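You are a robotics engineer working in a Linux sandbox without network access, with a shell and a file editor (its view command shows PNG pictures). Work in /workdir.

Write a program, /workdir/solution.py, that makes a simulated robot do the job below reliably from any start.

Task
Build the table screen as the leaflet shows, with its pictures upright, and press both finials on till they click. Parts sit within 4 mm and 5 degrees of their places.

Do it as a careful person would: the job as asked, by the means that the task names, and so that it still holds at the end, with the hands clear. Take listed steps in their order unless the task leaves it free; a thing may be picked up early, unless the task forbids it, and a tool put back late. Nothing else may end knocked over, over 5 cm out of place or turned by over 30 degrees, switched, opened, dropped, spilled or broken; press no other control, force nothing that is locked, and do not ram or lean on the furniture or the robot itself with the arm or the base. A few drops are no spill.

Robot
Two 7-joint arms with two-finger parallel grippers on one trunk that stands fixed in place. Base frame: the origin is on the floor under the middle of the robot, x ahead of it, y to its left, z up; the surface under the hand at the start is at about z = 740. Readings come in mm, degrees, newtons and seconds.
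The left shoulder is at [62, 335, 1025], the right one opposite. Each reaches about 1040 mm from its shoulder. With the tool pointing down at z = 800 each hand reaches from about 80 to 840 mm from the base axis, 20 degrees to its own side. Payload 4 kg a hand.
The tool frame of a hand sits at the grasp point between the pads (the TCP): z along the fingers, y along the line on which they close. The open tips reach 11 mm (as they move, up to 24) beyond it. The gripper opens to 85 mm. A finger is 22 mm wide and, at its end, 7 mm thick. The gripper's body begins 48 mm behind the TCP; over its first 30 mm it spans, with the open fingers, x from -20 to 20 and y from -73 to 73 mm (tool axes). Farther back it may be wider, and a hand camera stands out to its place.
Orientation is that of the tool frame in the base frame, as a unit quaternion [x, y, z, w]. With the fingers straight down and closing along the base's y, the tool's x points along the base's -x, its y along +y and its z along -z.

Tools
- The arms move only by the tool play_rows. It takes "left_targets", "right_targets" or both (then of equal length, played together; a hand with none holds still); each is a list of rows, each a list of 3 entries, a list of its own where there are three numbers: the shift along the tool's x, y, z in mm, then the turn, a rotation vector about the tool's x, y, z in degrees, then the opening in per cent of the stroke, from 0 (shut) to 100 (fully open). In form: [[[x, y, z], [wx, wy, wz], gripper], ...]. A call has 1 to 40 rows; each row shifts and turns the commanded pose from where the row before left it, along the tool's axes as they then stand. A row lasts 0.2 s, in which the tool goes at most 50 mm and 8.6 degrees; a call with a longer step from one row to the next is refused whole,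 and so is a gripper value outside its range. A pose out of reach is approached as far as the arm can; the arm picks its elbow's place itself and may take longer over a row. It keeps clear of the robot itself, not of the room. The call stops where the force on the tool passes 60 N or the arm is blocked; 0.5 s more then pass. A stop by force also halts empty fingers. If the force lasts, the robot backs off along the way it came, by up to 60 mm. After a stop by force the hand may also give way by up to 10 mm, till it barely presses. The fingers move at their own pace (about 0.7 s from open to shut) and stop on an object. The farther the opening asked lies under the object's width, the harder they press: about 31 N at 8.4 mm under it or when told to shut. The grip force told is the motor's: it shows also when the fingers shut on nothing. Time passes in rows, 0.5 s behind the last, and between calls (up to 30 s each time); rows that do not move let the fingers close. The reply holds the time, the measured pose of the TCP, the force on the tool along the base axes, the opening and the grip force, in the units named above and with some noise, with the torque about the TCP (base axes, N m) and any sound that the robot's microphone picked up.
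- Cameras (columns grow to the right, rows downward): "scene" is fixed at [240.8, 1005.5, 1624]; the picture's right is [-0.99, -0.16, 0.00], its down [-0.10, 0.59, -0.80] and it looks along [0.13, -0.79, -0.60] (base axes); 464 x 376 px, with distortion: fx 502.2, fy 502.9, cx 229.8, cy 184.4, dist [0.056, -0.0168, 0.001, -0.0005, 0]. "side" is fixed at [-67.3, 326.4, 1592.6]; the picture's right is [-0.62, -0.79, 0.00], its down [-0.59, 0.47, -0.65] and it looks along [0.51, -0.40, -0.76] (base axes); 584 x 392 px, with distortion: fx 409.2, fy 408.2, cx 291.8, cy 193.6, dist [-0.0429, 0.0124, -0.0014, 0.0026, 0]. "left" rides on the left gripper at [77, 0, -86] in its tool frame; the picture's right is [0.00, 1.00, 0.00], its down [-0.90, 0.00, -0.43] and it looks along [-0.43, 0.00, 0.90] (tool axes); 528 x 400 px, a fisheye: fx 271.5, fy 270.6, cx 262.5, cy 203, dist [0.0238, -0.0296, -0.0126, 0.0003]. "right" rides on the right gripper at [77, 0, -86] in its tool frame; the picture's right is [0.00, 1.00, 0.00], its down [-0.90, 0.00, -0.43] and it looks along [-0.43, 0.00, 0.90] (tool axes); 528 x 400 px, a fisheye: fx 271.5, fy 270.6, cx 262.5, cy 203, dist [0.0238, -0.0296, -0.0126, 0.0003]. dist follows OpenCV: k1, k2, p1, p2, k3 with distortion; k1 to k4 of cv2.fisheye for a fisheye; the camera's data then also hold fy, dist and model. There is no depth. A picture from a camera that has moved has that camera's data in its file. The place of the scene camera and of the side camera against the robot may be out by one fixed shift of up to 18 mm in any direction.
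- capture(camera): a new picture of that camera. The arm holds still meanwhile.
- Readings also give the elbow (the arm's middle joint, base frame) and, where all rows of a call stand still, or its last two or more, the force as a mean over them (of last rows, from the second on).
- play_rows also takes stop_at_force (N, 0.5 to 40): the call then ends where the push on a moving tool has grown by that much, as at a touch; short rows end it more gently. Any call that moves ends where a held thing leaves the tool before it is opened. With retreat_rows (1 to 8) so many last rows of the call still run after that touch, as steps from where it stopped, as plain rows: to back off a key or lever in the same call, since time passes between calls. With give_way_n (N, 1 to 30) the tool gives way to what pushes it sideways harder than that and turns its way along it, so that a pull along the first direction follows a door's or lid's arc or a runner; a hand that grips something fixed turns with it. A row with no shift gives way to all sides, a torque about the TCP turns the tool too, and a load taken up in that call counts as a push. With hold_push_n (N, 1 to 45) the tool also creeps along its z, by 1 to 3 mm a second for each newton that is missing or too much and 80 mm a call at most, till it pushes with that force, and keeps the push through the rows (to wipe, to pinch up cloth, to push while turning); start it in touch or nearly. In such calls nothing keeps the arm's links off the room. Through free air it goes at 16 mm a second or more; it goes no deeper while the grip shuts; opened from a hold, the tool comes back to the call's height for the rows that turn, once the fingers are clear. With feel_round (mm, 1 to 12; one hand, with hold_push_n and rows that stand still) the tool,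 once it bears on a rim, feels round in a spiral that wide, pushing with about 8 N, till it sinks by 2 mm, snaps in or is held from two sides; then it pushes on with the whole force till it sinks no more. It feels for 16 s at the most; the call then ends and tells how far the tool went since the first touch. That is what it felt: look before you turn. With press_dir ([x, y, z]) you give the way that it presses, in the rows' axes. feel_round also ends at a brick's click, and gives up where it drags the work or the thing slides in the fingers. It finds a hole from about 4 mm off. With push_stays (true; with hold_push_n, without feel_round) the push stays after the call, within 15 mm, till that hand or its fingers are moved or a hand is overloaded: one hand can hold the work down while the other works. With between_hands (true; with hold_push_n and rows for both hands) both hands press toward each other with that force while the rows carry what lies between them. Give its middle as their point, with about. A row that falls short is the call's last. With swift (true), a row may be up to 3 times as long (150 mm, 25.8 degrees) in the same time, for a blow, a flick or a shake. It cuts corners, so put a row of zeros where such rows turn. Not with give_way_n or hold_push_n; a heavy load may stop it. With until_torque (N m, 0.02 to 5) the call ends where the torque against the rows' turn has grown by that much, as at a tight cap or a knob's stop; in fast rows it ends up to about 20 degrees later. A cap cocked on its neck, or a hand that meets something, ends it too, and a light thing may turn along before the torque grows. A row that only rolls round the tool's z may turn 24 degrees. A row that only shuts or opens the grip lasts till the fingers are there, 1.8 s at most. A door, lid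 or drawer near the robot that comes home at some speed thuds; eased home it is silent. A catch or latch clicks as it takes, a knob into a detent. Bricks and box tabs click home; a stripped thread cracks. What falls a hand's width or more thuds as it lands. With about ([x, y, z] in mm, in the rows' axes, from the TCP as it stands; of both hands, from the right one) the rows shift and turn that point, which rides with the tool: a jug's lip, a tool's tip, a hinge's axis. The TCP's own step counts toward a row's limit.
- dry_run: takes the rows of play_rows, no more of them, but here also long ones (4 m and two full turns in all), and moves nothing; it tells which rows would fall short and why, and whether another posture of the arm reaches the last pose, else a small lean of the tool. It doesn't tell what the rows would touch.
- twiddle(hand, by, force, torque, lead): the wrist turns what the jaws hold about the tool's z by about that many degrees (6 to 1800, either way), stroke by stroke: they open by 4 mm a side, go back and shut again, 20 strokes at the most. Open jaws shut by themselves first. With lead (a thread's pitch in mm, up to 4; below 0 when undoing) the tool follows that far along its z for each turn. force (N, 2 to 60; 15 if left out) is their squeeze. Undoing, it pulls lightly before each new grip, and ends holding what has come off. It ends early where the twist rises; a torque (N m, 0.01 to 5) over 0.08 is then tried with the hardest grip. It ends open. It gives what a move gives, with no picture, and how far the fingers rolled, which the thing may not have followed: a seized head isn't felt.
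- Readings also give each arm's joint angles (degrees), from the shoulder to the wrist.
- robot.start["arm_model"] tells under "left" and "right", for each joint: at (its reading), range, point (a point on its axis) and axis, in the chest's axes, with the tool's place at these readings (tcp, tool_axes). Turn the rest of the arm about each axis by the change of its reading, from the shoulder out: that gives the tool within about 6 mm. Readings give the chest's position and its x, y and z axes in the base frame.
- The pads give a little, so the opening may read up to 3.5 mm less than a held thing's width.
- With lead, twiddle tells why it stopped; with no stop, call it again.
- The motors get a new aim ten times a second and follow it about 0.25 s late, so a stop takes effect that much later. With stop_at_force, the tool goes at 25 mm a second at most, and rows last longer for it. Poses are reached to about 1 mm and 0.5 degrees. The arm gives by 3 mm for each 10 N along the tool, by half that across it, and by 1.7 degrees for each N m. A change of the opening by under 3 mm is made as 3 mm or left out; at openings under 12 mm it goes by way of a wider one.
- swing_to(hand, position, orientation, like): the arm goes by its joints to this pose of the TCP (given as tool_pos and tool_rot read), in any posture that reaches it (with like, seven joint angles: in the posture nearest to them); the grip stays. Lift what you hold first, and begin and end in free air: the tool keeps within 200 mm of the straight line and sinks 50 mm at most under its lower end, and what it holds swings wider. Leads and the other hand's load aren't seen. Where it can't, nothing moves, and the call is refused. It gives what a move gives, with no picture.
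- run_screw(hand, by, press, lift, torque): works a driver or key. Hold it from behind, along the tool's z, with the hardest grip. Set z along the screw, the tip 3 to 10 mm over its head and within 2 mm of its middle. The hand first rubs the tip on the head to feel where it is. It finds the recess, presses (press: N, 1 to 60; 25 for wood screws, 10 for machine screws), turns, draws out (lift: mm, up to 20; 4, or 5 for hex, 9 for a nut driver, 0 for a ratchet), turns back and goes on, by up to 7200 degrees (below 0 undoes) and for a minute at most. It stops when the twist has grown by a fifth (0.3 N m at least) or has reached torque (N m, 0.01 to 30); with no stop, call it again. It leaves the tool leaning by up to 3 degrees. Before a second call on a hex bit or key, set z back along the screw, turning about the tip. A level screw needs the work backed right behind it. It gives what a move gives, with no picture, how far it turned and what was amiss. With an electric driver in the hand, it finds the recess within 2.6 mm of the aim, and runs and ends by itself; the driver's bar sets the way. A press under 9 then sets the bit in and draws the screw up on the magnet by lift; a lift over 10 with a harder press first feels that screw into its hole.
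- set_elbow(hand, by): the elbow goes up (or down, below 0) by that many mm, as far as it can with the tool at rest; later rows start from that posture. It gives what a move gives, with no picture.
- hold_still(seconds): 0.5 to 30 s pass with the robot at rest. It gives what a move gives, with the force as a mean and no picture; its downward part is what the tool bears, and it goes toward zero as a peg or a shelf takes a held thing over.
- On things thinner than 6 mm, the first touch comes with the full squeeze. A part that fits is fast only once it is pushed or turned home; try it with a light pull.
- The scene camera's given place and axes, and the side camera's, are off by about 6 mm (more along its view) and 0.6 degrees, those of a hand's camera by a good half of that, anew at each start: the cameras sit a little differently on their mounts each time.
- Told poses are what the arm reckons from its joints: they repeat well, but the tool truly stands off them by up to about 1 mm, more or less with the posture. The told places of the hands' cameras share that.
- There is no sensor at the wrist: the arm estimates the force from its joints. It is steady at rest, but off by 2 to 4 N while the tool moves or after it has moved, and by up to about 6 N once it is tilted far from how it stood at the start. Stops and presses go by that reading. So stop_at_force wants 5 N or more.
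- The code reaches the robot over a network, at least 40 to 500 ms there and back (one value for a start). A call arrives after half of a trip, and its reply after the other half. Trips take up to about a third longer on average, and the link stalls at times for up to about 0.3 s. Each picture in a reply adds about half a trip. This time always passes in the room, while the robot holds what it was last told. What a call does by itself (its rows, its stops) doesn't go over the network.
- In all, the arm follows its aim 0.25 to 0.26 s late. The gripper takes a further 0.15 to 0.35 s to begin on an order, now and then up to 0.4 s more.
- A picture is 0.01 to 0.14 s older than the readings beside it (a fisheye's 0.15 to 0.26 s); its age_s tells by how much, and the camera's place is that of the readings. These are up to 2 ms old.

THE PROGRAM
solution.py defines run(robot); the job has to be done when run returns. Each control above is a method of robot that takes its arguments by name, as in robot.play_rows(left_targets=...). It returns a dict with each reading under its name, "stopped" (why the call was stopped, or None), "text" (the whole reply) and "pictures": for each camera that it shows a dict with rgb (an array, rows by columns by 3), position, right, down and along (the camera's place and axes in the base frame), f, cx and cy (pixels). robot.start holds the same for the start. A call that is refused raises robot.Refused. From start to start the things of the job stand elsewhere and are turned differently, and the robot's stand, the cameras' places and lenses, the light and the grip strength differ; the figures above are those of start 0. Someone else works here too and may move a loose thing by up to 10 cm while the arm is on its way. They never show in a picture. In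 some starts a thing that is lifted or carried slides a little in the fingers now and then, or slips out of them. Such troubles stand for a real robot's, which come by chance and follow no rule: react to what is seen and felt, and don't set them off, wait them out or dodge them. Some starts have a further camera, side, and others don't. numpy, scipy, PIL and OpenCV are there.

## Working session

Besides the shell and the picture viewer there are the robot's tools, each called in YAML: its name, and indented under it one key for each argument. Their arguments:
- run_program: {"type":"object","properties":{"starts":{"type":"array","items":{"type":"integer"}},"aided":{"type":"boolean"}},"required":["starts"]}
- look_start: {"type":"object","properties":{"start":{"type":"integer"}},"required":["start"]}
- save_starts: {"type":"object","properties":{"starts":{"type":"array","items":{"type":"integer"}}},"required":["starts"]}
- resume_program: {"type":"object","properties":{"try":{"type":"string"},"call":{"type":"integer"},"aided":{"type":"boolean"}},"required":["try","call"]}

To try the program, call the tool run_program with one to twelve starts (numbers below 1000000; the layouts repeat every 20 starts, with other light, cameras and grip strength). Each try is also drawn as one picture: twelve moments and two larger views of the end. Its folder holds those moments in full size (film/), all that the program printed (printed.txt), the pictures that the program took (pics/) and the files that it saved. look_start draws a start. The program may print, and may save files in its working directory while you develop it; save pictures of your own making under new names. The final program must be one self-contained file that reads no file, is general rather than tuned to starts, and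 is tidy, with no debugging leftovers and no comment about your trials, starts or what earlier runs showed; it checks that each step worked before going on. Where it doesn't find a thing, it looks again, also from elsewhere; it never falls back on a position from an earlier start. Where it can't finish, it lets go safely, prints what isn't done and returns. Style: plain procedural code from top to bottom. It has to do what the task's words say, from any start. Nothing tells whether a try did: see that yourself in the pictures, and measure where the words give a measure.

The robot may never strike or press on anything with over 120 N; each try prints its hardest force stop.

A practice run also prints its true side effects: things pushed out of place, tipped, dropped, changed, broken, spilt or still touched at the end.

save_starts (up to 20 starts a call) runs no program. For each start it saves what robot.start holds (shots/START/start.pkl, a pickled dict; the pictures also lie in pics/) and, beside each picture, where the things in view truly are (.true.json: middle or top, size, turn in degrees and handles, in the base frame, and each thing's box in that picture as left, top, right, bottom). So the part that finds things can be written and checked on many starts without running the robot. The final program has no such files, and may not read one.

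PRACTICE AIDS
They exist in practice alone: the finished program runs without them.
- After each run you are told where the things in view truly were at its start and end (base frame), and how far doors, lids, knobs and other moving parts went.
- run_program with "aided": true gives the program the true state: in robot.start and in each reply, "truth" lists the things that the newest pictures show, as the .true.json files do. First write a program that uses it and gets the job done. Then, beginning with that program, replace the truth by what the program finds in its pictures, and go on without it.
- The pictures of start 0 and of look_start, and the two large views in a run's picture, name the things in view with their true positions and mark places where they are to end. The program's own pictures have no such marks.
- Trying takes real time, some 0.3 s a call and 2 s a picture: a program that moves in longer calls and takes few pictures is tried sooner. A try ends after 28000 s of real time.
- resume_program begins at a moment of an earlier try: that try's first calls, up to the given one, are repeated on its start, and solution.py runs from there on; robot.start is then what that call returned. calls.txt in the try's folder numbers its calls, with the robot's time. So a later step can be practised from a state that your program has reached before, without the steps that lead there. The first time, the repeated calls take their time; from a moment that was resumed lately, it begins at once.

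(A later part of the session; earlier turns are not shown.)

run_program:
  starts: [2,3,8,9]
  aided: true

```text
start 2: the program ran to its end; ended at 157 s after 84 calls; force stops 0; side effects: none; picture: runs/011_start2/film.png
truly, at the start (base frame, mm): screen base middle [336.0, 67.0, 756.0], turned -164.0 degrees; carved brace middle [428.0, -233.0, 789.0], turned -100.0 degrees; carved brace middle [418.0, -294.0, 789.0], turned -100.0 degrees; carved brace middle [407.0, -355.0, 789.0], turned -100.0 degrees; carved brace middle [396.0, -416.0, 789.0], turned -100.0 degrees; grooved post middle [508.0, -290.0, 851.0], turned 170.0 degrees; grooved post middle [491.0, -389.0, 851.0], turned 170.0 degrees; narrow panel middle [457.0, 332.0, 769.0], turned -89.0 degrees; middle rail middle [397.0, 369.0, 756.0], turned 70.0 degrees; plum blossom panel middle [527.0, 333.0, 801.0], turned -89.0 degrees; top rail middle [332.0, 330.0, 767.0], turned -89.0 degrees; brass finial middle [482.0, -441.0, 758.0], turned 104.0 degrees; brass finial middle [481.0, -244.0, 758.0], turned 160.0 degrees; post board middle [431.0, -327.0, 755.0], turned -100.0 degrees; panel board middle [432.0, 332.0, 751.0], turned -89.0 degrees; screen leaflet middle [750.0, -67.0, 873.0], turned -110.0 degrees
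truly, at the end (base frame, mm): screen base middle [336.0, 67.0, 756.0], turned -164.0 degrees; carved brace middle [268.0, 13.0, 798.0], turned -164.0 degrees; carved brace middle [250.0, 77.0, 798.0], turned 16.0 degrees; carved brace middle [407.0, -355.0, 789.0], turned -100.0 degrees; carved brace middle [396.0, -416.0, 789.0], turned -100.0 degrees; grooved post middle [508.0, -291.0, 851.0], turned 170.0 degrees; grooved post middle [491.0, -389.0, 851.0], turned 170.0 degrees; narrow panel middle [457.0, 332.0, 769.0], turned -89.0 degrees; middle rail middle [397.0, 369.0, 756.0], turned 70.0 degrees; plum blossom panel middle [527.0, 333.0, 801.0], turned -89.0 degrees; top rail middle [332.0, 330.0, 767.0], turned -89.0 degrees; brass finial middle [478.0, -442.0, 758.0], turned -160.0 degrees; brass finial middle [480.0, -248.0, 758.0], turned -104.0 degrees; panel board middle [432.0, 332.0, 751.0], turned -89.0 degrees; screen leaflet middle [750.0, -67.0, 873.0], turned -110.0 degrees
   seated? brace 0.68 1.01 -1.99 0.84
   seated? brace 0.77 0.62 -4.55 0.52
Traceback (most recent call last):
  File "solution.py", line 1443, in g
    try: r = f(robot, *a, **k)
             ~^^^^^^^^^^^^^^^^
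  File "solution.py", line 1387, in fit_part
    seat_part(robot, pick_up(robot, item, choose), item, seat)
    ~~~~~~~~~^^^^^^^^^^^^^^^^^^^^^^^^^^^^^^^^^^^^^^^^^^^^^^^^^
  File "solution.py", line 1371, in seat_part
    raise Trouble(f"the {kind} does not sit in its place")
<run_path>.Trouble: the brace does not sit in its place
real 168 cpu 18 sim 156.9

start 3: the program ran to its end; ended at 646 s after 345 calls; force stops 0; side effects: sc crest on the floor; picture: runs/011_start3/film.png
truly, at the start (base frame, mm): screen base middle [377.0, 5.0, 756.0], turned 61.0 degrees; carved brace middle [465.0, -253.0, 789.0], turned -90.0 degrees; carved brace middle [465.0, -315.0, 789.0], turned -90.0 degrees; carved brace middle [465.0, -377.0, 789.0], turned -90.0 degrees; carved brace middle [465.0, -439.0, 789.0], turned -90.0 degrees; grooved post middle [554.0, -296.0, 851.0], turned 180.0 degrees; grooved post middle [554.0, -396.0, 851.0], turned 180.0 degrees; narrow panel middle [519.0, 370.0, 769.0], turned -88.0 degrees; middle rail middle [484.0, 292.0, 756.0], turned 90.0 degrees; plum blossom panel middle [589.0, 373.0, 801.0], turned -88.0 degrees; top rail middle [361.0, 299.0, 765.0], turned 67.0 degrees; brass finial middle [593.0, -442.0, 758.0], turned 13.0 degrees; brass finial middle [503.0, -408.0, 758.0], turned -40.0 degrees; post board middle [484.0, -346.0, 755.0], turned -90.0 degrees
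truly, at the end (base frame, mm): screen base middle [377.0, 5.0, 756.0], turned 61.0 degrees; carved brace middle [387.0, 91.0, 798.0], turned 61.0 degrees; carved brace middle [445.0, 58.0, 798.0], turned -119.0 degrees; carved brace middle [309.0, -49.0, 798.0], turned 61.0 degrees; carved brace middle [367.0, -81.0, 798.0], turned -119.0 degrees; grooved post middle [416.0, 75.0, 854.0], turned -119.0 degrees; grooved post middle [338.0, -65.0, 854.0], turned 61.0 degrees; narrow panel middle [377.0, 5.0, 793.0], turned -119.0 degrees; middle rail middle [377.0, 4.0, 820.0], turned 61.0 degrees; plum blossom panel middle [377.0, 4.0, 879.0], turned 61.0 degrees; top rail middle [212.0, 360.0, 716.0], turned 59.0 degrees; brass finial middle [592.0, -439.0, 758.0], turned 108.0 degrees; brass finial middle [502.0, -412.0, 758.0], turned -98.0 degrees; panel board middle [494.0, 369.0, 751.0], turned -88.0 degrees; post board middle [484.0, -346.0, 755.0], turned -90.0 degrees
   seated? brace 0.65 0.15 -0.55 0.2
   seated? brace 0.5 0.53 -0.97 0.18
   seated? brace 0.8 0.34 0.53 0.24
   seated? brace 0.77 0.44 -0.05 0.56
   seated? post 0.74 0.36 0.15 0.36
   seated? post 0.82 0.64 0.28 0.28
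   seated? narrow panel 0.89 0.5 0.55 0.44
   seated? middle rail 0.67 0.61 -0.31 0.21
   seated? plum panel 0.79 0.75 -0.04 0.42
Traceback (most recent call last):
  File "solution.py", line 646, in go
    reply = move(robot, hand, goal, pace, **options)
  File "solution.py", line 636, in move
    reply = after_move(hand, robot.play_rows(**{hand + "_targets": rows[first:first + 40]}, **options))
  File "solution.py", line 622, in after_move
    raise Trouble(f"the {kind} slipped out of the {hand} hand")
<run_path>.Trouble: the top rail slipped out of the left hand
real 615 cpu 47 sim 645.7

start 8: the program ran to its end; ended at 166 s after 67 calls; force stops 0; side effects: sc brace1 is still touched; picture: runs/011_start8/film.png
truly, at the start (base frame, mm): screen base middle [389.0, 111.0, 756.0], turned 16.0 degrees; carved brace middle [478.0, -99.0, 789.0], turned -106.0 degrees; carved brace middle [460.0, -159.0, 789.0], turned -106.0 degrees; carved brace middle [443.0, -218.0, 789.0], turned -106.0 degrees; carved brace middle [426.0, -278.0, 789.0], turned -106.0 degrees; grooved post middle [551.0, -165.0, 851.0], turned 164.0 degrees; grooved post middle [523.0, -261.0, 851.0], turned 164.0 degrees; narrow panel middle [520.0, 414.0, 769.0], turned -109.0 degrees; middle rail middle [460.0, 326.0, 756.0], turned 71.0 degrees; plum blossom panel middle [586.0, 391.0, 801.0], turned -109.0 degrees; top rail middle [423.0, 523.0, 767.0], turned -98.0 degrees; brass finial middle [371.0, -149.0, 758.0], turned 161.0 degrees; brass finial middle [397.0, -69.0, 758.0], turned -31.0 degrees; post board middle [470.0, -194.0, 755.0], turned -106.0 degrees; panel board middle [497.0, 422.0, 751.0], turned -109.0 degrees; screen leaflet middle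 [806.0, 157.0, 873.0], turned -85.0 degrees
truly, at the end (base frame, mm): screen base middle [389.0, 111.0, 756.0], turned 16.0 degrees; carved brace middle [321.0, 58.0, 798.0], turned -164.0 degrees; carved brace middle [602.0, 187.0, 1086.0], turned 126.0 degrees; carved brace middle [443.0, -218.0, 789.0], turned -106.0 degrees; carved brace middle [426.0, -278.0, 789.0], turned -106.0 degrees; grooved post middle [551.0, -165.0, 851.0], turned 164.0 degrees; grooved post middle [523.0, -261.0, 851.0], turned 164.0 degrees; narrow panel middle [520.0, 414.0, 769.0], turned -109.0 degrees; middle rail middle [460.0, 326.0, 756.0], turned 71.0 degrees; plum blossom panel middle [586.0, 391.0, 801.0], turned -109.0 degrees; top rail middle [423.0, 523.0, 767.0], turned -98.0 degrees; brass finial middle [370.0, -153.0, 758.0], turned -104.0 degrees; brass finial middle [394.0, -72.0, 758.0], turned -127.0 degrees; screen leaflet middle [806.0, 157.0, 873.0], turned -85.0 degrees; panel board middle [497.0, 422.0, 751.0], turned -109.0 degrees
   seated? brace 0.65 1.01 -1.6 1.31
Traceback (most recent call last):
  File "solution.py", line 1387, in fit_part
    seat_part(robot, pick_up(robot, item, choose), item, seat)
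    ~~~~~~~~~^^^^^^^^^^^^^^^^^^^^^^^^^^^^^^^^^^^^^^^^^^^^^^^^^
  File "solution.py", line 1354, in seat_part
    reach(robot, hand, tool_over(hand, seat, LIFTS[kind][0]), coming)
    ~~~~~^^^^^^^^^^^^^^^^^^^^^^^^^^^^^^^^^^^^^^^^^^^^^^^^^^^^^^^^^^^^
  File "solution.py", line 763, in reach
    raise Trouble(f"the {hand} hand has no clear way")
<run_path>.Trouble: the right hand has no clear way
real 153 cpu 17 sim 165.6

start 9: the program ran to its end; ended at 869 s after 391 calls; force stops 0; side effects: none; picture: runs/011_start9/film.png
truly, at the start (base frame, mm): screen base middle [503.0, 25.0, 756.0], turned -83.0 degrees; carved brace middle [449.0, -180.0, 789.0], turned -99.0 degrees; carved brace middle [439.0, -241.0, 789.0], turned -99.0 degrees; carved brace middle [428.0, -302.0, 789.0], turned -99.0 degrees; carved brace middle [418.0, -363.0, 789.0], turned -99.0 degrees; grooved post middle [529.0, -237.0, 851.0], turned 171.0 degrees; grooved post middle [513.0, -335.0, 851.0], turned 171.0 degrees; narrow panel middle [507.0, 388.0, 769.0], turned -106.0 degrees; middle rail middle [449.0, 405.0, 756.0], turned -106.0 degrees; plum blossom panel middle [574.0, 369.0, 801.0], turned -106.0 degrees; top rail middle [387.0, 424.0, 767.0], turned -106.0 degrees; brass finial middle [603.0, -344.0, 749.0], turned 153.0 degrees; brass finial middle [368.0, -427.0, 749.0], turned 79.0 degrees; post board middle [452.0, -274.0, 755.0], turned -99.0 degrees; screen leaflet middle [771.0, 96.0, 873.0], turned -86.0 degrees; panel board middle [483.0, 395.0, 751.0], turned -106.0 degrees
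truly, at the end (base frame, mm): screen base middle [503.0, 25.0, 756.0], turned -84.0 degrees; carved brace middle [545.0, -51.0, 798.0], turned -83.0 degrees; carved brace middle [479.0, -58.0, 798.0], turned 96.0 degrees; carved brace middle [527.0, 108.0, 798.0], turned -84.0 degrees; carved brace middle [461.0, 101.0, 798.0], turned 96.0 degrees; grooved post middle [512.0, -55.0, 855.0], turned 97.0 degrees; grooved post middle [494.0, 104.0, 854.0], turned -83.0 degrees; narrow panel middle [503.0, 26.0, 793.0], turned -83.0 degrees; middle rail middle [503.0, 25.0, 820.0], turned -83.0 degrees; plum blossom panel middle [503.0, 26.0, 879.0], turned -83.0 degrees; top rail middle [503.0, 25.0, 951.0], turned -83.0 degrees; brass finial middle [603.0, -344.0, 749.0], turned 153.0 degrees; brass finial middle [513.0, -58.0, 960.0], turned -1.0 degrees; post board middle [452.0, -274.0, 755.0], turned -99.0 degrees; screen leaflet middle [771.0, 96.0, 873.0], turned -86.0 degrees
   seated? brace 0.76 0.48 -0.33 0.38
   seated? brace 0.78 0.46 0.09 0.5
   seated? brace 0.55 1.36 1.49 0.38
   seated? brace 0.54 0.74 -0.18 0.38
   seated? post 0.86 1.32 1.37 0.61
   seated? post 0.83 0.84 0.77 0.59
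   seated? narrow panel 0.82 1.16 0.15 1.12
   seated? middle rail 0.74 0.74 0.47 0.12
   seated? plum panel 0.71 0.68 -0.25 0.31
   seated? top rail 0.86 0.42 -0.06 0.87
time_s: 864.6
left_tool_pos: [467.8, -13.2, 1048.0]
left_tool_rot: [0.342, 0.867, -0.133, 0.336]
left_ft_force: [-0.6, 0.1, -0.2]
left_moment: [-0.06, -0.39, 0.17]
left_gripper_width: 85.2
left_grip_force: 0.0
left_joint angles: [-4.8, 13.3, -50.6, 112.5, 29.3, 18.1, 157.4]
left_elbow: [151.0, 344.9, 1435.0]
right_tool_pos: [504.9, -74.5, 959.4]
right_tool_rot: [0.594, 0.391, 0.589, -0.384]
right_ft_force: [-0.7, 1.1, 8.8]
right_moment: [1.24, -0.55, 0.08]
right_gripper_width: 17.6
right_grip_force: 22.8
right_joint angles: [-7.0, 53.3, -2.3, 129.3, 72.0, -88.3, 3.2]
right_elbow: [394.1, -376.0, 1276.9]
right joints allow a turn about the tool's z of: [190.0, -180.0]
chest position: [-0.2, 0.0, 1024.9]
chest axes: [[1.0, 0.0, 0.0003], [0.0, 1.0, 0.0], [-0.0003, 0.0, 1.0]]
heard: snap
Traceback (most recent call last):
  File "solution.py", line 1365, in seat_part
    let_go(robot, hand, STAND_OFF)
    ~~~~~~^^^^^^^^^^^^^^^^^^^^^^^^
  File "solution.py", line 1158, in let_go
    go(robot, hand, aimed(hand) @ shift(z=-back), 10)
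    ~~^^^^^^^^^^^^^^^^^^^^^^^^^^^^^^^^^^^^^^^^^^^^^^^
  File "solution.py", line 648, in go
    raise Trouble(f"the {hand} hand did not arrive: {reply['stopped']}")
<run_path>.Trouble: the right hand did not arrive: None
real 853 cpu 48 sim 868.7
```

```bash
cd /workdir; cat runs/011_start9/notes.txt | cut -c1-230
```

```text
[24 t81] survey [('base', 0), ('leaflet', 0.83), ('post boa', 0.84), ('panel bo', 0.74), ('post', 0.87), ('post', 0.85), ('plum pan', 0.86), ('narrow p', 0.73), ('brace', 0.9), ('brace', 0.84), ('brace', 0.84), ('brace', 0.91), ('
[29 t102] close r brace [0.71 0.98] 0.9 d [-0.3  0.2 -0.6  0.1  1.   0.1] E[-1.  -0.4 -0.5] y0.0 t0.8/0 | base 
[40 t125] meas r brace 0.73 0.9 d [-0.1 -0.4  1.9 -0.1 -1.4 -0. ] E[-0.2 -1.  -0.3] y-0.4 t1.2/1 | base E[ 0.2 -0.8  0. ] y-0.3 t0.0/0
[45 t131] meas r brace 0.84 0.9 d [ 0.1 -0.1 -0.4 -0.1  0.2  0.1] E[ 0.7 -1.4  0.1] y-0.3 t0.3/1 | base E[ 0.1 -1.   0. ] y-0.3 t0.0/0
[52 t141] meas r brace 0.76 0.9 d [ 0.1  0.3 -0.4 -0.2 -0.2 -0.3] E[ 0.3 -0.3 -1.3] y-0.6 t0.3/0 | base E[-0.1 -0.9 -0.1] y-0.3 t0.0/0
[58 t158] close r brace [1.96 1.07] 0.84 d [-0.1  0.  -2.   0.4  0.3 -0.9] E[-0.8 -0.8 -1.8] y-1.1 t0.5/0 | base 
[72 t198] meas r brace 0.77 0.84 d [-1.3  0.3  2.9  0.2 -1.  -0.1] E[ 0.7 -0.4 -0.1] y-0.2 t1.3/0 | base E[ 0.4 -0.9 -0.3] y-0.5 t0.0/0
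[77 t204] meas r brace 0.8 0.84 d [-0.2  0.3  0.4  0.2  0.6 -0.1] E[ 0.7 -1.   0. ] y0.3 t0.5/1 | base E[ 0.1 -0.8 -0.1] y-0.4 t0.0/0
[84 t216] meas r brace 0.78 0.84 d [ 0.3  0.4  0.1 -0.1 -0.5 -0.2] E[ 0.3 -1.6 -0.9] y-0.5 t0.5/0 | base E[ 0.1 -1.  -0.2] y-0.4 t0.0/0
[90 t234] close r brace [3.06 2.28] 0.84 d [ 2.2  0.3 -2.1 -0.2  2.3 -0.3] E[ 2.3 -1.  -1.2] y-1.3 t2.8/0 | base 
[105 t269] meas r brace 0.66 0.84 d [-3.1 -0.   2.7 -0.  -3.1  0. ] E[-0.7 -0.4 -0.2] y-0.5 t3.1/3 | base E[-0.1 -1.2 -0.1] y-0.3 t0.0/0
[109 t273] meas r brace 0.78 0.84 d [-0.1 -0.2 -0.4 -0.   0.5 -0. ] E[ 0.1 -0.4 -0.1] y-0.6 t0.3/0 | base E[-0.3 -1.1  0. ] y-0.2 t0.0/0
[114 t279] meas r brace 0.76 0.84 d [ 0.1 -0.2  1.  -0.2 -0.6 -0. ] E[-0.1 -1.  -0.1] y-0.1 t0.8/0 | base E[-0.2 -1.2 -0.1] y-0.3 t0.0/0
[121 t289] meas r brace 0.55 0.84 d [-0.1  1.   1.5  0.4  0.   0.1] E[-0.   0.1  0.6] y-0.2 t0.4/0 | base E[-0.2 -1.4  0. ] y-0.3 t0.0/0
[127 t306] close r brace [1.21 0.96] 0.91 d [-0.6  0.4 -1.   0.2  0.9 -0.3] E[-0.3 -0.5  0.2] y0.0 t1.0/0 | base 
[141 t344] meas r brace 0.63 0.91 d [1.2 0.4 0.4 0.6 1.  0.2] E[ 0.4 -1.2  0.1] y-0.2 t1.2/1 | base E[-0.  -1.3 -0.3] y-0.3 t0.0/0
[146 t350] meas r brace 0.7 0.91 d [ 0.5 -0.2 -0.1 -0.1 -2.1  0. ] E[ 0.4 -0.5  0.2] y-0.2 t2.1/2 | base E[ 0.2 -1.1 -0.1] y-0.4 t0.0/0
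[150 t354] meas r brace 0.67 0.91 d [ 0.4 -0.  -0.   0.   0.6 -0.1] E[ 0.2 -1.5  0.3] y-0.2 t0.7/1 | base E[-0.2 -1.2 -0.1] y-0.4 t0.0/0
[157 t364] meas r brace 0.54 0.91 d [ 0.5 -0.1 -0.3  0.1 -0.4  0. ] E[-0.7 -1.6 -1.3] y0.7 t0.4/0 | base E[-0.1 -1.2 -0.3] y-0.3 t0.0/0
[163 t376] close r post [1.08 0.16] 0.87 d [ 0.5  0.1 -1.  -0.1 -0.1 -0.1] E[-0.5 -0.8 -0.6] y-0.9 t0.4/0 | base 
[174 t398] meas r post 0.83 0.87 d [-0.4 -1.   1.7 -0.1  0.1 -0.2] E[ 0.3 -0.6  0.5] y-0.2 t0.2/0 | base E[-0.2 -0.9 -0.3] y-0.3 t0.0/0
[179 t406] meas r post 0.83 0.87 d [-0.  -0.3  0.3  0.1  0.  -0. ] E[ 0.5 -0.6  0.7] y-0.2 t0.2/0 | base E[-0.1 -0.8 -0.3] y-0.3 t0.0/0
[184 t414] meas r post 0.8 0.87 d [ 0.1  0.   0.6 -0.  -0.1 -0.1] E[-0.1 -0.3 -0.1] y-0.3 t0.2/0 | base E[-0.2 -0.9 -0.4] y-0.3 t0.0/0
[191 t425] meas r post 0.86 0.87 d [ 0.3 -0.4  1.3  0.2 -0.5  0.3] E[ 0.5 -0.   0.8] y-0.0 t0.5/0 | base E[-0.  -1.2 -0.5] y-0.3 t0.0/0
[197 t438] close r post [0.95 0.47] 0.85 d [ 0.7 -0.2  0.6  0.   0.   0.5] E[-0.  -0.7  1.4] y-0.4 t0.4/0 | base 
[211 t476] meas r post 0.87 0.85 d [ 0.6 -0.4 -1.4 -0.3 -0.3  0.3] E[ 1.  -0.8 -0.5] y0.0 t0.5/0 | base E[-0.2 -1.5 -0.4] y-0.4 t0.0/0
[216 t484] meas r post 0.85 0.85 d [-0.2  0.3  0.9 -0.1  0.1  0. ] E[ 1.1 -0.9 -0. ] y0.5 t0.2/0 | base E[ 0.1 -1.2 -0.2] y-0.4 t0.0/0
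[221 t491] meas r post 0.81 0.85 d [ 0.3 -0.5  0.5  0.1 -0.2  0.2] E[ 0.1 -0.9  0.5] y0.6 t0.3/0 | base E[-0.1 -1.2 -0.1] y-0.3 t0.0/0
[228 t502] meas r post 0.83 0.85 d [ 0.   0.3  0.8  0.  -0.5 -0.4] E[ 0.9 -0.8  0.6] y0.3 t0.5/0 | base E[ 0.  -1.1 -0. ] y-0.4 t0.0/0
[232 t520] close l narrow panel [0.66 1.04] 0.73 d [ 0.6 -0.3  0.1 -0.8 -0.6 -0.1] E[-1.4  0.4 -0.3] y-0.5 t4.2/0 | base 
[246 t560] meas l narrow panel 0.58 0.73 d [-0.3  0.5  0.7  0.9  1.3  0. ] E[-0.8 -0.8 -0.2] y-0.4 t1.5/0 | base E[-0.3 -0.9 -0.2] y-0.3 t0.0/0
[251 t566] meas l narrow panel 0.58 0.73 d [ 0.1  0.3 -0.4  0.8 -0.  -0.5] E[-0.1 -0.1 -1.4] y-0.9 t0.8/1 | base E[-0.5 -0.7 -0.2] y-0.4 t0.0/0
[259 t589] meas l narrow panel 0.82 0.73 d [-0.6 -0.2  0.4  0.1  1.1 -0.3] E[-0.3 -0.3 -0.3] y-0.6 t1.1/0 | base E[-0.4 -0.5  0. ] y-0.3 t0.0/0
[265 t607] close l middle rail [2.34 3.13] 0.71 d [ 0.3 -0.4  2.3 -3.   1.  -0.2] E[ 0.6  0.1 -0.7] y-0.5 t1.0/0 | base 
[279 t639] meas l middle rail 0.8 0.71 d [-0.2  0.4  1.1  0.3 -0.8 -0.1] E[ 0.2 -0.1 -0.4] y-0.3 t0.8/1 | base E[-0.3 -0.6  0.2] y-0.4 t0.0/0
[284 t646] meas l middle rail 0.79 0.71 d [-0.  -0.   0.3  0.3 -0.1 -0. ] E[ 0.1 -0.3 -0.1] y-0.3 t0.4/1 | base E[-0.2 -0.6  0.5] y-0.4 t0.0/0
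[292 t664] meas l middle rail 0.74 0.71 d [ 0.9 -0.3  0.6 -0.   0.1  0.1] E[-0.  -0.7  0.5] y-0.3 t0.1/0 | base E[-0.2 -0.4  0.6] y-0.3 t0.0/0
[298 t675] close l plum panel [3.71 2.23] 0.86 d [-1.8 -0.5 -3.2 -0.5  2.2  0. ] E[-0.3 -3.4 -3.1] y-0.5 t2.5/0 | base 
[310 t697] meas l plum panel 0.77 0.86 d [ 3.  -0.2  1.8 -0.7 -2.  -0.3] E[ 0.8  0.2 -0.6] y-0.7 t1.9/2 | base E[-0.5 -0.4  0.5] y-0.3 t0.0/0
[314 t700] meas l plum panel 0.84 0.86 d [ 0.3 -0.   0.2 -0.2 -0.2  0.1] E[ 1.6  0.4 -1. ] y-0.2 t0.2/1 | base E[-0.6 -0.4  0.5] y-0.3 t0.0/0
[319 t707] meas l plum panel 0.53 0.86 d [-0.   1.   0.4  0.9 -0.4  0.2] E[ 0.5  0.5 -0.4] y0.0 t0.8/1 | base E[-0.5 -0.2  0.4] y-0.3 t0.0/0
[327 t731] meas l plum panel 0.71 0.86 d [ 0.4  0.2  0.1  0.2  0.1 -0.3] E[ 0.3 -0.9 -0. ] y-0.6 t0.2/0 | base E[-0.5 -0.5  0.7] y-0.3 t0.0/0
[333 t744] close l top rail [1.16 1.06] 0.66 d [ 0.7 -0.9 -0.2  0.3  1.  -0.4] E[ 0.4 -0.2 -2.3] y-0.6 t1.5/0 | base 
[337 t748] close l top rail [0.35 0.19] 0.66 d [ 0.   0.1 -0.3 -0.2 -0.  -0.1] E[ 0.3 -0.2 -2.6] y-0.7 t1.5/0 | base 
[348 t769] meas l top rail 0.81 0.66 d [ 0.1  0.2  3.1  0.5 -1.2  0.1] E[0.9 0.4 0. ] y-0.4 t1.3/1 | base E[-0.5 -0.5  0.7] y-0.3 t0.0/0
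[353 t775] meas l top rail 0.85 0.66 d [-0.3 -0.1  0.1  0.1 -0.  -0. ] E[0.7 0.3 0.2] y-0.4 t0.2/0 | base E[-0.5 -0.7  0.7] y-0.3 t0.0/0
[360 t786] meas l top rail 0.86 0.66 d [-0.3 -0.3  0.1  0.9  0.  -0.1] E[0.9 0.  0.2] y-0.4 t0.9/0 | base E[-0.2 -0.6  0.8] y-0.3 t0.0/0
[367 t821] close r finial [1.32 2.85] 0.85 d [ 1.2  0.3  0.5 -0.   2.7 -0.8] E[-1.7 -0.3  0.7] y89.9 t92.9/88 | base 
[381 t849] meas r finial 0.83 0.85 d [ 0.1 -0.8 -0.5  0.5 -1.3 -0.1] E[ 0.1 -1.4  0.3] y-96.2 t1.3/5 | base E[-0.  -2.2  0.1] y-0.3 t0.0/0
[386 t855] meas r finial 0.83 0.85 d [ 0.1 -0.1  0.4 -0.3 -0.3 -0.1] E[ 1.  -1.7  0.2] y-127.0 t0.4/4 | base E[ 0.  -2.  -0.4] y-0.5 t0.0/0
[388 t861] stop: stopped in row 9 (right hand): the force on the tool changed by as much as was asked; the commanded pose now lies on the row's line, as far along as the tool got ["stopped in row 9 (right hand): the force on the t
[389 t865] stop: None ['heard: snap'] [[-0.6, 0.1, -0.2], [-0.7, 1.1, 8.8]]
[391 t869] fit_part TROUBLE the right hand did not arrive: None
```

View /workdir/runs/011_start9/film.png

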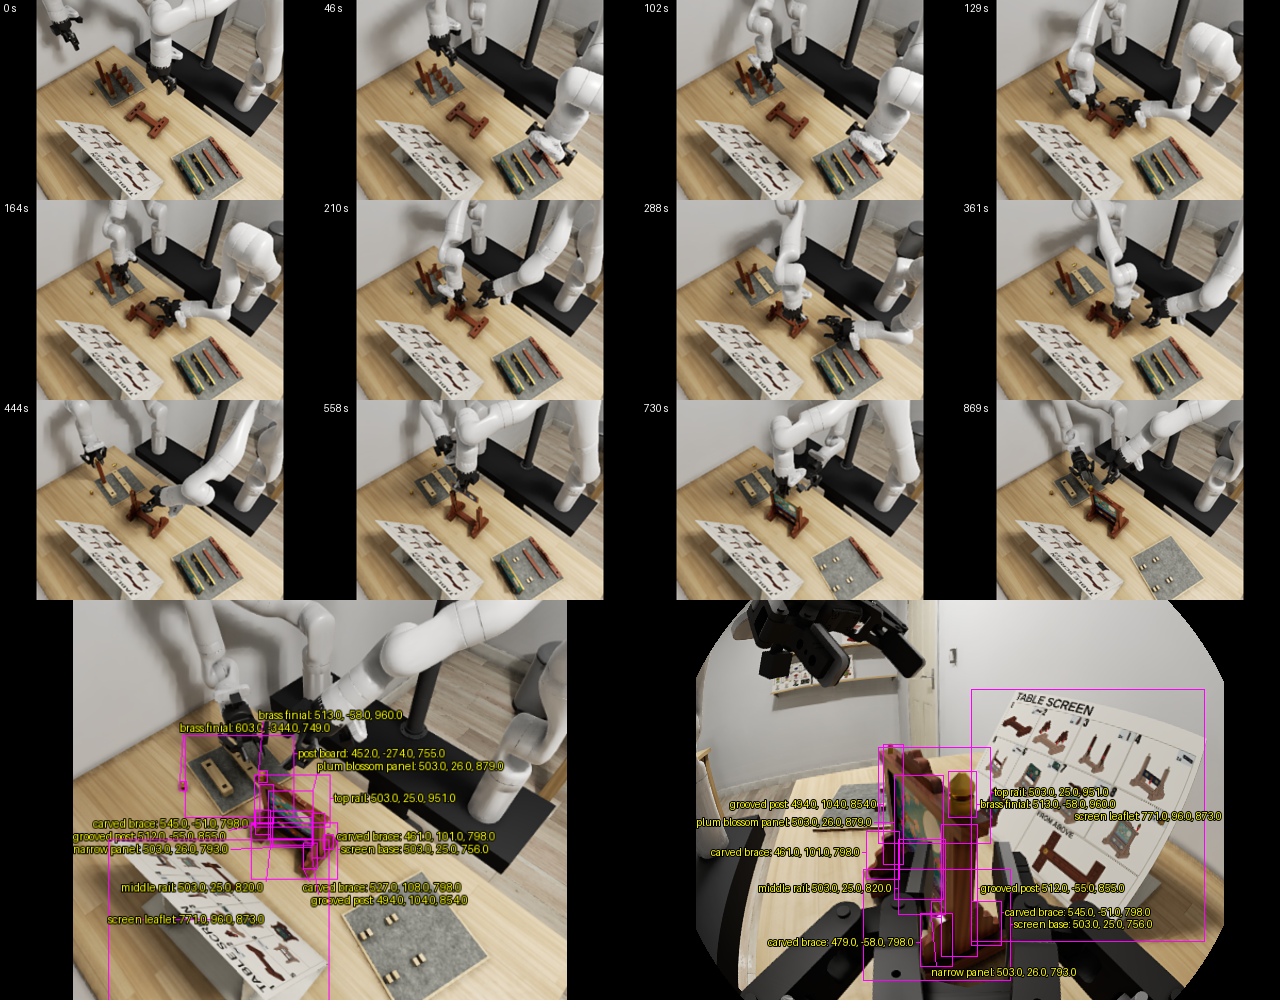

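```bash
cd /workdir; cat > tools/calls.py <<'E'
import sys,pickle,numpy as np
np.set_printoptions(precision=1,suppress=True,linewidth=220)
L=pickle.load(open(sys.argv[1]+'/log.pkl','rb')); a=int(sys.argv[2]); b=int(sys.argv[3]) if len(sys.argv)>3 else len(L)
for i in range(a%len(L),min(b+1,len(L))):
    n,k,o=L[i]
    if not isinstance(o,dict): print(i,n,o); continue
    if n=='capture': print(i,'capture',k['camera']); continue
    h=k.get('hand') or ('left' if 'left_targets' in k else 'right' if 'right_targets' in k else None)
    if not h: print(i,n,o['time_s'],[(o[h+'_gripper_width'],o[h+'_ft_force']) for h in('left','right')]); continue
    rows=k.get(h+'_targets'); d=f"{len(rows)}r {np.sum([r[0] for r in rows],0)} {np.sum([r[1] for r in rows],0)} g{rows[-1][2]:.0f} {({x:v for x,v in k.items() if 'targets' not in x}) or ''}" if rows else np.array(k.get('like',0))
    extra=[l for l in o['text'].split('\n') if not l.startswith(('time_s','left','right','chest')) and l.strip()]
    print(i,n[:5],h[0],o['time_s'],d,'->',np.array(o[h+'_tool_pos']),'F',np.array(o[h+'_ft_force']),'w',o[h+'_gripper_width'],o[h+'_grip_force'],'q',np.round(o[h+'_joint angles']).astype(int),str(extra)[:int(sys.argv[4]) if len(sys.argv)>4 else 160] if extra else '')
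E
python3 tools/calls.py runs/011_start9 376 400 400; echo; tail -8 runs/011_start3/notes.txt | cut -c1-250;  python3 tools/calls.py runs/011_start3 -18; echo; cat runs/011_start2/notes.txt | cut -c1-200; cat runs/011_start8/notes.txt | cut -c1-200;  python3 tools/calls.py runs/011_start8 -14
```

```text
376 play_ r 841.9 1r [-12.3   0.   -0. ] [-0. -0.  0.] g0  -> [505.4 -74.3 994.8] F [-2.5  2.2 -5.8] w 17.6 22.9 q [ -7  48  -2 130  72 -88  -2] 
377 play_ l 843.5 1r [0 0 0] [0 0 0] g100  -> [ 429.3  479.5 1100.4] F [-2.1 -0.4  0.2] w 85.2 0.0 q [-24  12  -2  83   0  85 102] 
378 swing l 848.0 [ -4.5  13.2 -50.  112.5  28.1  17.9 158.8] -> [ 467.7  -13.1 1047.9] F [-0.3  0.  -0.4] w 85.2 0.0 q [ -5  13 -50 113  29  18 157] 
379 hold_still 849.4 [(85.2, [-0.5, 0.2, -0.2]), (17.6, [-1.8, 2.4, -5.2])]
380 capture right
381 capture left
382 play_ r 851.8 1r [ 0.1 -0.1 -1.4] [ 0.1 -1.3 -0.5] g0 {'stop_at_force': 10} -> [504.5 -75.  995.2] F [-2.   2.4 -5.3] w 17.6 22.8 q [ -7  46  -2 130  72 -86  -3] 
383 play_ r 854.1 7r [-20.   -0.2   0.5] [0. 0. 0.] g0 {'stop_at_force': 8} -> [505.2 -75.6 973.7] F [-2.3  2.2 -6.6] w 17.6 22.8 q [ -7  50  -2 130  72 -87   0] 
384 hold_still 855.4 [(85.2, [-0.5, 0.0, -0.2]), (17.6, [-2.3, 2.2, -6.5])]
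385 capture right
386 capture left
387 play_ r 857.7 1r [-0.4 -0.3  0. ] [-0.1 -0.4  0.3] g0 {'stop_at_force': 10} -> [504.6 -75.  974.5] F [-2.3  2.4 -6.1] w 17.6 22.7 q [ -7  50  -2 130  72 -87   0] 
388 play_ r 860.7 9r [-16.5  -0.    0.5] [0. 0. 0.] g0 {'stop_at_force': 8} -> [504.8 -74.8 962.4] F [-1.8  2.6 -5.4] w 17.6 22.9 q [ -7  52  -2 129  72 -88   2] ["stopped in row 9 (right hand): the force on the tool changed by as much as was asked; the commanded pose now lies on the row's line, as far along as the tool got"]
389 play_ r 864.6 15r [-9.9  0.1 -0.2] [-0.2 -0.2 -0. ] g0 {'stop_at_force': 35} -> [504.9 -74.5 959.4] F [-0.7  1.1  8.8] w 17.6 22.8 q [ -7  53  -2 129  72 -88   3] ['heard: snap']
390 play_ r 866.5 1r [0 0 0] [0 0 0] g35  -> [505.  -74.5 959.4] F [-1.6  1.8 -6.4] w 29.1 0.0 q [ -7  53  -2 129  72 -88   3] 
391 play_ r 868.7 7r [  0.  -0. -65.] [ 0. -0.  0.] g35  -> [ 479.6 -135.   953.2] F [-1.8  2.5 -5.8] w 29.1 0.1 q [-15  53   3 132  83 -91   5] 

[302 t557] close l plum panel [5.6  3.76] 0.82 d [-2.4 -0.1 -5.  -0.1  3.8 -0.1] E[ 0.2 -2.4 -3.4] y0.4 t3.6/0 | base 
[315 t588] meas l plum panel 0.84 0.82 d [ 2.4 -0.5  3.5 -0.4 -3.4 -0.3] E[0.6 1.3 0. ] y-0.3 t3.4/4 | base E[ 1.  -0.4  0.4] y-0.2 t0.0/0
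[319 t590] meas l plum panel 0.79 0.82 d [ 0.4  0.   0.3  0.1 -0.2  0.2] E[ 0.2  1.3 -0.5] y-0.2 t0.3/0 | base E[ 0.9 -0.6  0.4] y-0.2 t0.0/0
[324 t596] meas l plum panel 0.66 0.82 d [-0.3 -0.1  0.9  0.2 -0.1  0.2] E[1.1 1.2 0.6] y0.0 t0.5/0 | base E[ 0.7 -0.1  0.4] y-0.1 t0.0/0
[332 t616] meas l plum panel 0.79 0.82 d [ 0.2  0.1  0.2  0.3  0.2 -0.1] E[0.7 0.7 0. ] y-0.2 t0.4/0 | base E[ 0.3 -0.1  0.6] y-0.0 t0.0/0
[338 t630] close l top rail [1. 1.] 0.69 d [ 0.5 -0.5  0.7  0.2  1.  -0. ] E[ 0.8  0.8 -0.5] y-0.3 t7.5/8 | base 
[345 t646] stop: stopped in row 5 (left hand): the held thing left the tool; the commanded pose is now the measured one ['heard: thud', 'stopped in row 5 (left hand): the held thing left the tool; the commanded pose is now the measured one'] [[-0.4, 
[345 t646] fit_part TROUBLE the top rail slipped out of the left hand
328 play_ l 612.3 1r [0 0 0] [0 0 0] g21  -> [378.4   4.9 923.2] F [-0.9 -0.7  1.5] w 18.0 0.1 q [46 28 -2 94  5 60 68] 
329 play_ l 614.4 7r [  0.  -0. -65.] [0. 0. 0.] g21  -> [376.3   2.  985.6] F [-0.6 -1.7 -1.3] w 18.0 0.0 q [46 24 -3 88  5 70 68] 
330 hold_still 615.5 [(18.0, [-0.6, -1.7, -1.3]), (85.3, [-0.9, -3.4, -1.9])]
331 capture left
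332 capture right
333 play_ l 618.0 1r [0 0 0] [0 0 0] g45  -> [376.3   2.1 985.4] F [-0.6 -1.7 -1.2] w 38.2 0.0 q [46 24 -3 88  5 70 68] 
334 play_ l 619.2 1r [ -0.9   0.  -13.7] [0. 0. 0.] g45  -> [376.3   2.7 999.2] F [-0.5 -1.9 -1.2] w 38.2 0.0 q [46 23 -3 86  5 72 69] 
335 swing l 627.4 [  9.9   2.    0.  113.7   3.7  63.5 -77.9] -> [ 361.1  295.1 1000.1] F [-0.7 -1.  -0.2] w 38.2 0.0 q [ 14   2   4 114   4  64 -77] 
336 play_ l 629.3 6r [ -9.6  -0.1 159.7] [ 0. -0. -0.] g45  -> [361.3 295.8 839.2] F [-0.4 -0.8 -0.5] w 38.2 0.1 q [ 10  20   1 130   6  30 -81] 
337 hold_still 630.5 [(38.2, [-0.4, -1.4, 0.5]), (85.3, [0.3, -2.4, -1.9])]
338 capture left
339 play_ l 631.6 1r [ 1.1 -0.9  9.4] [ 0. -1.  0.] g45  -> [360.8 297.2 830.6] F [-0.6  0.2 -0.1] w 38.2 0.0 q [  9  21   0 131   5  27 -80] 
340 play_ l 633.7 5r [ 0. -0. 35.] [-0. -0.  0.] g45 {'stop_at_force': 10} -> [361.5 298.4 795.6] F [-1.4 -1.  -0.1] w 38.2 0.0 q [  9  27   1 133   6  19 -80] 
341 play_ l 635.8 7r [ 0.  0. 20.] [-0. -0.  0.] g45 {'stop_at_force': 8} -> [362.1 299.1 775.4] F [-0.2 -1.2  0.4] w 38.2 0.0 q [ 10  30   2 134   6  15 -80] 
342 play_ l 637.0 1r [0 0 0] [0 0 0] g0  -> [362.2 299.2 775.6] F [-1.2  0.6  0.2] w 22.7 20.8 q [  9  30   1 134   6  16 -80] 
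343 play_ l 639.5 9r [  1.7   0.  -40. ] [-0. -0.  0.] g0 {'stop_at_force': 20} -> [362.4 299.2 814.9] F [-0.9 -1.  -0.6] w 22.7 20.0 q [  8  24   0 132   5  24 -78] 
344 swing r 643.6 [-22.3  11.8   0.   83.2  -0.   85.  102.3] -> [ 428.3 -480.  1099.9] F [ 0.1  1.  -0.9] w 85.3 0.1 q [-21  12   1  84   0  85 103] 
345 play_ l 645.7 7r [   8.6    0.1 -199.8] [-0. -0.  0.] g0  -> [361.9 299.5 945.4] F [-0.4 -0.6  1. ] w 0.0 17.3 q [  8   6   0 120   3  52 -76] ['heard: thud', 'stopped in row 5 (left hand): the held thing left the tool; the commanded pose is now the measured one']

[24 t51] survey [('base', 0), ('leaflet', 0.78), ('post boa', 0.84), ('panel bo', 0.72), ('post', 0.85), ('post', 0.86), ('plum pan', 0.81), ('narrow p', 0.87), ('brace', 0.86), ('brace', 0.82), ('bra
[29 t73] close r brace [1.06 0.72] 0.86 d [-0.2 -0.4 -0.9  0.4  0.3  0.5] E[ 0.5 -0.8 -0.8] y0.4 t0.2/0 | base 
[39 t93] meas r brace 0.69 0.86 d [-0.1 -0.1  1.9 -0.  -0.8  0.1] E[ 0.7 -0.1  0.6] y0.2 t1.1/0 | base E[ 0.5 -0.4  0.4] y0.1 t0.0/0
[44 t98] meas r brace 0.66 0.86 d [ 0.  -0.1  0.1 -0.   0.1 -0.1] E[ 0.7 -0.1 -0.4] y0.3 t0.3/1 | base E[ 0.3 -0.7  0.3] y0.1 t0.0/0
[51 t107] meas r brace 0.68 0.86 d [ 0.3  0.8 -1.8 -0.4 -0.7 -0.3] E[ 1.4 -0.6 -2.4] y-0.3 t0.8/0 | base E[ 0.5 -0.3  0.4] y0.0 t0.0/0
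[55 t113] close r brace [2.5  2.16] 0.82 d [ 1.4  0.  -2.1  0.1  1.9 -1. ] E[ 1.4 -0.7 -1.3] y-1.1 t1.8/0 | base 
[68 t140] meas r brace 0.82 0.82 d [-2.8  0.2  3.3  0.  -2.2  0.1] E[ 0.2 -1.5 -0.1] y0.2 t2.1/2 | base E[ 0.4 -1.2  0.7] y0.1 t0.0/0
[72 t143] meas r brace 0.82 0.82 d [-0.2  0.1 -0.1 -0.  -0.2  0.1] E[-0.4 -1.5  0.5] y0.1 t0.5/0 | base E[ 0.3 -1.1  0.8] y0.1 t0.0/0
[77 t148] meas r brace 0.82 0.82 d [-0.4  0.3  0.3  0.3  0.   0.1] E[ 0.2 -2.1  0.2] y0.3 t0.3/0 | base E[ 0.1 -1.3  0.7] y0.2 t0.0/0
[84 t157] meas r brace 0.77 0.82 d [ 0.3 -0.7 -4.5 -0.3  0.4  0.1] E[ 0.6 -1.4 -4.7] y0.3 t0.5/0 | base E[ 0.2 -1.   0.8] y0.1 t0.0/0
[84 t157] fit_part TROUBLE the brace does not sit in its place
[25 t62] survey [('base', 0), ('leaflet', 0.72), ('post boa', 0.85), ('panel bo', 0.8), ('post', 0.82), ('post', 0.86), ('plum pan', 0.84), ('narrow p', 0.77), ('brace', 0.89), ('brace', 0.88), ('brac
[30 t84] close r brace [0.78 0.34] 0.89 d [-0.4  0.  -0.7 -0.1  0.3  0.1] E[-0.1 -1.1 -0.8] y0.5 t0.4/0 | base 
[40 t105] meas r brace 0.7 0.89 d [ 0.6 -0.1  1.9 -0.2 -0.3 -0. ] E[ 0.8 -0.5  0.1] y0.2 t0.3/0 | base E[ 0.9 -0.1  0.4] y0.1 t0.0/0
[45 t111] meas r brace 0.67 0.89 d [-0.1 -0.4  0.1  0.  -0.5 -0.1] E[0.8 0.5 0.1] y0.1 t0.8/0 | base E[0.8 0.2 0.5] y0.1 t0.0/0
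[52 t121] meas r brace 0.65 0.89 d [ 0.5  0.6 -1.5 -0.3 -1.2 -0.4] E[ 1.8 -1.  -1.8] y-0.3 t1.2/0 | base E[ 0.7 -0.   0.6] y0.1 t0.0/0
[56 t139] close r brace [2.68 1.36] 0.88 d [ 2.3  0.9 -1.   0.1  0.5 -1.2] E[ 2.6 -0.6 -1.5] y-1.0 t1.2/0 | base 
[64 t154] REFUSED swing_to it found no way there; nothing moved
[67 t166] REFUSED swing_to it found no way there; nothing moved
[67 t166] fit_part TROUBLE the right hand has no clear way
54 swing r 138.0 [ 23.3  27.9   0.  103.9  -0.6  48.7 141.4] -> [ 451.8 -155.3  877.6] F [ 0.8 -2.2  1.4] w 25.9 0.0 q [ 22  28  -2 104   1  49 140] 
55 hold_still 139.3 [(85.1, [1.2, -3.0, -0.3]), (25.9, [0.9, -2.1, 1.4])]
56 capture right
57 play_ r 140.9 2r [-3.9 -0.6 10.7] [-0.   0.5  1.3] g31  -> [ 454.5 -157.5  865.9] F [ 0.  -2.2  1.5] w 25.9 0.1 q [ 22  30  -2 104   0  48 140] 
58 play_ r 143.1 5r [-0.  0. 35.] [-0. -0.  0.] g31 {'stop_at_force': 10} -> [ 454.2 -157.3  830.9] F [ 0.2 -1.4  0.1] w 25.9 0.0 q [ 23  33   0 106  -1  42 141] 
59 play_ r 145.3 7r [-0.  0. 20.] [-0. -0.  0.] g31 {'stop_at_force': 8} -> [ 453.8 -157.3  811. ] F [ 0.2 -1.1  1.1] w 25.9 0.0 q [ 22  35  -1 107   0  39 140] 
60 play_ r 146.7 1r [0 0 0] [0 0 0] g0  -> [ 453.7 -157.4  810.9] F [ 0.2 -1.1  1.1] w 10.0 36.6 q [ 22  35  -1 107   0  39 140] 
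61 play_ r 149.3 9r [  0.8  -0.  -40. ] [-0. -0.  0.] g0 {'stop_at_force': 20} -> [ 454.  -156.6  850.5] F [ 0.5 -0.2 -1.8] w 10.0 37.2 q [ 22  31  -1 105   0  45 140] 
62 swing l 152.7 [-22.2  11.8   0.   83.2   0.   85.  102.2] -> [ 429.   480.2 1100.5] F [-0.2 -1.3 -0.5] w 85.1 0.1 q [-21  12   1  84   0  85 103] 
63 play_ r 154.3 2r [  0.8  -0.  -40. ] [-0. -0.  0.] g0  -> [ 453.7 -156.8  891.5] F [ 0.9 -1.2 -0.8] w 10.0 36.6 q [ 22  27  -2 102   0  52 140] 
64 swing_to ('refused', 'it found no way there; nothing moved')
65 swing r 158.5 [-3.6  3.8  0.  92.6  0.  83.6 83.6] -> [ 399.4 -350.3 1099.6] F [ 0.6  0.  -0.2] w 10.0 36.8 q [ 1  4  5 93  0 83 84] 
66 swing r 165.6 [ 13.1  32.4 -34.8  90.6 -60.2   3.   41.9] -> [ 596.9  171.2 1101.4] F [-2.7  1.   2.8] w 10.0 36.8 q [ 13  32 -35  91 -60   3  42] 
67 swing_to ('refused', 'it found no way there; nothing moved')
```

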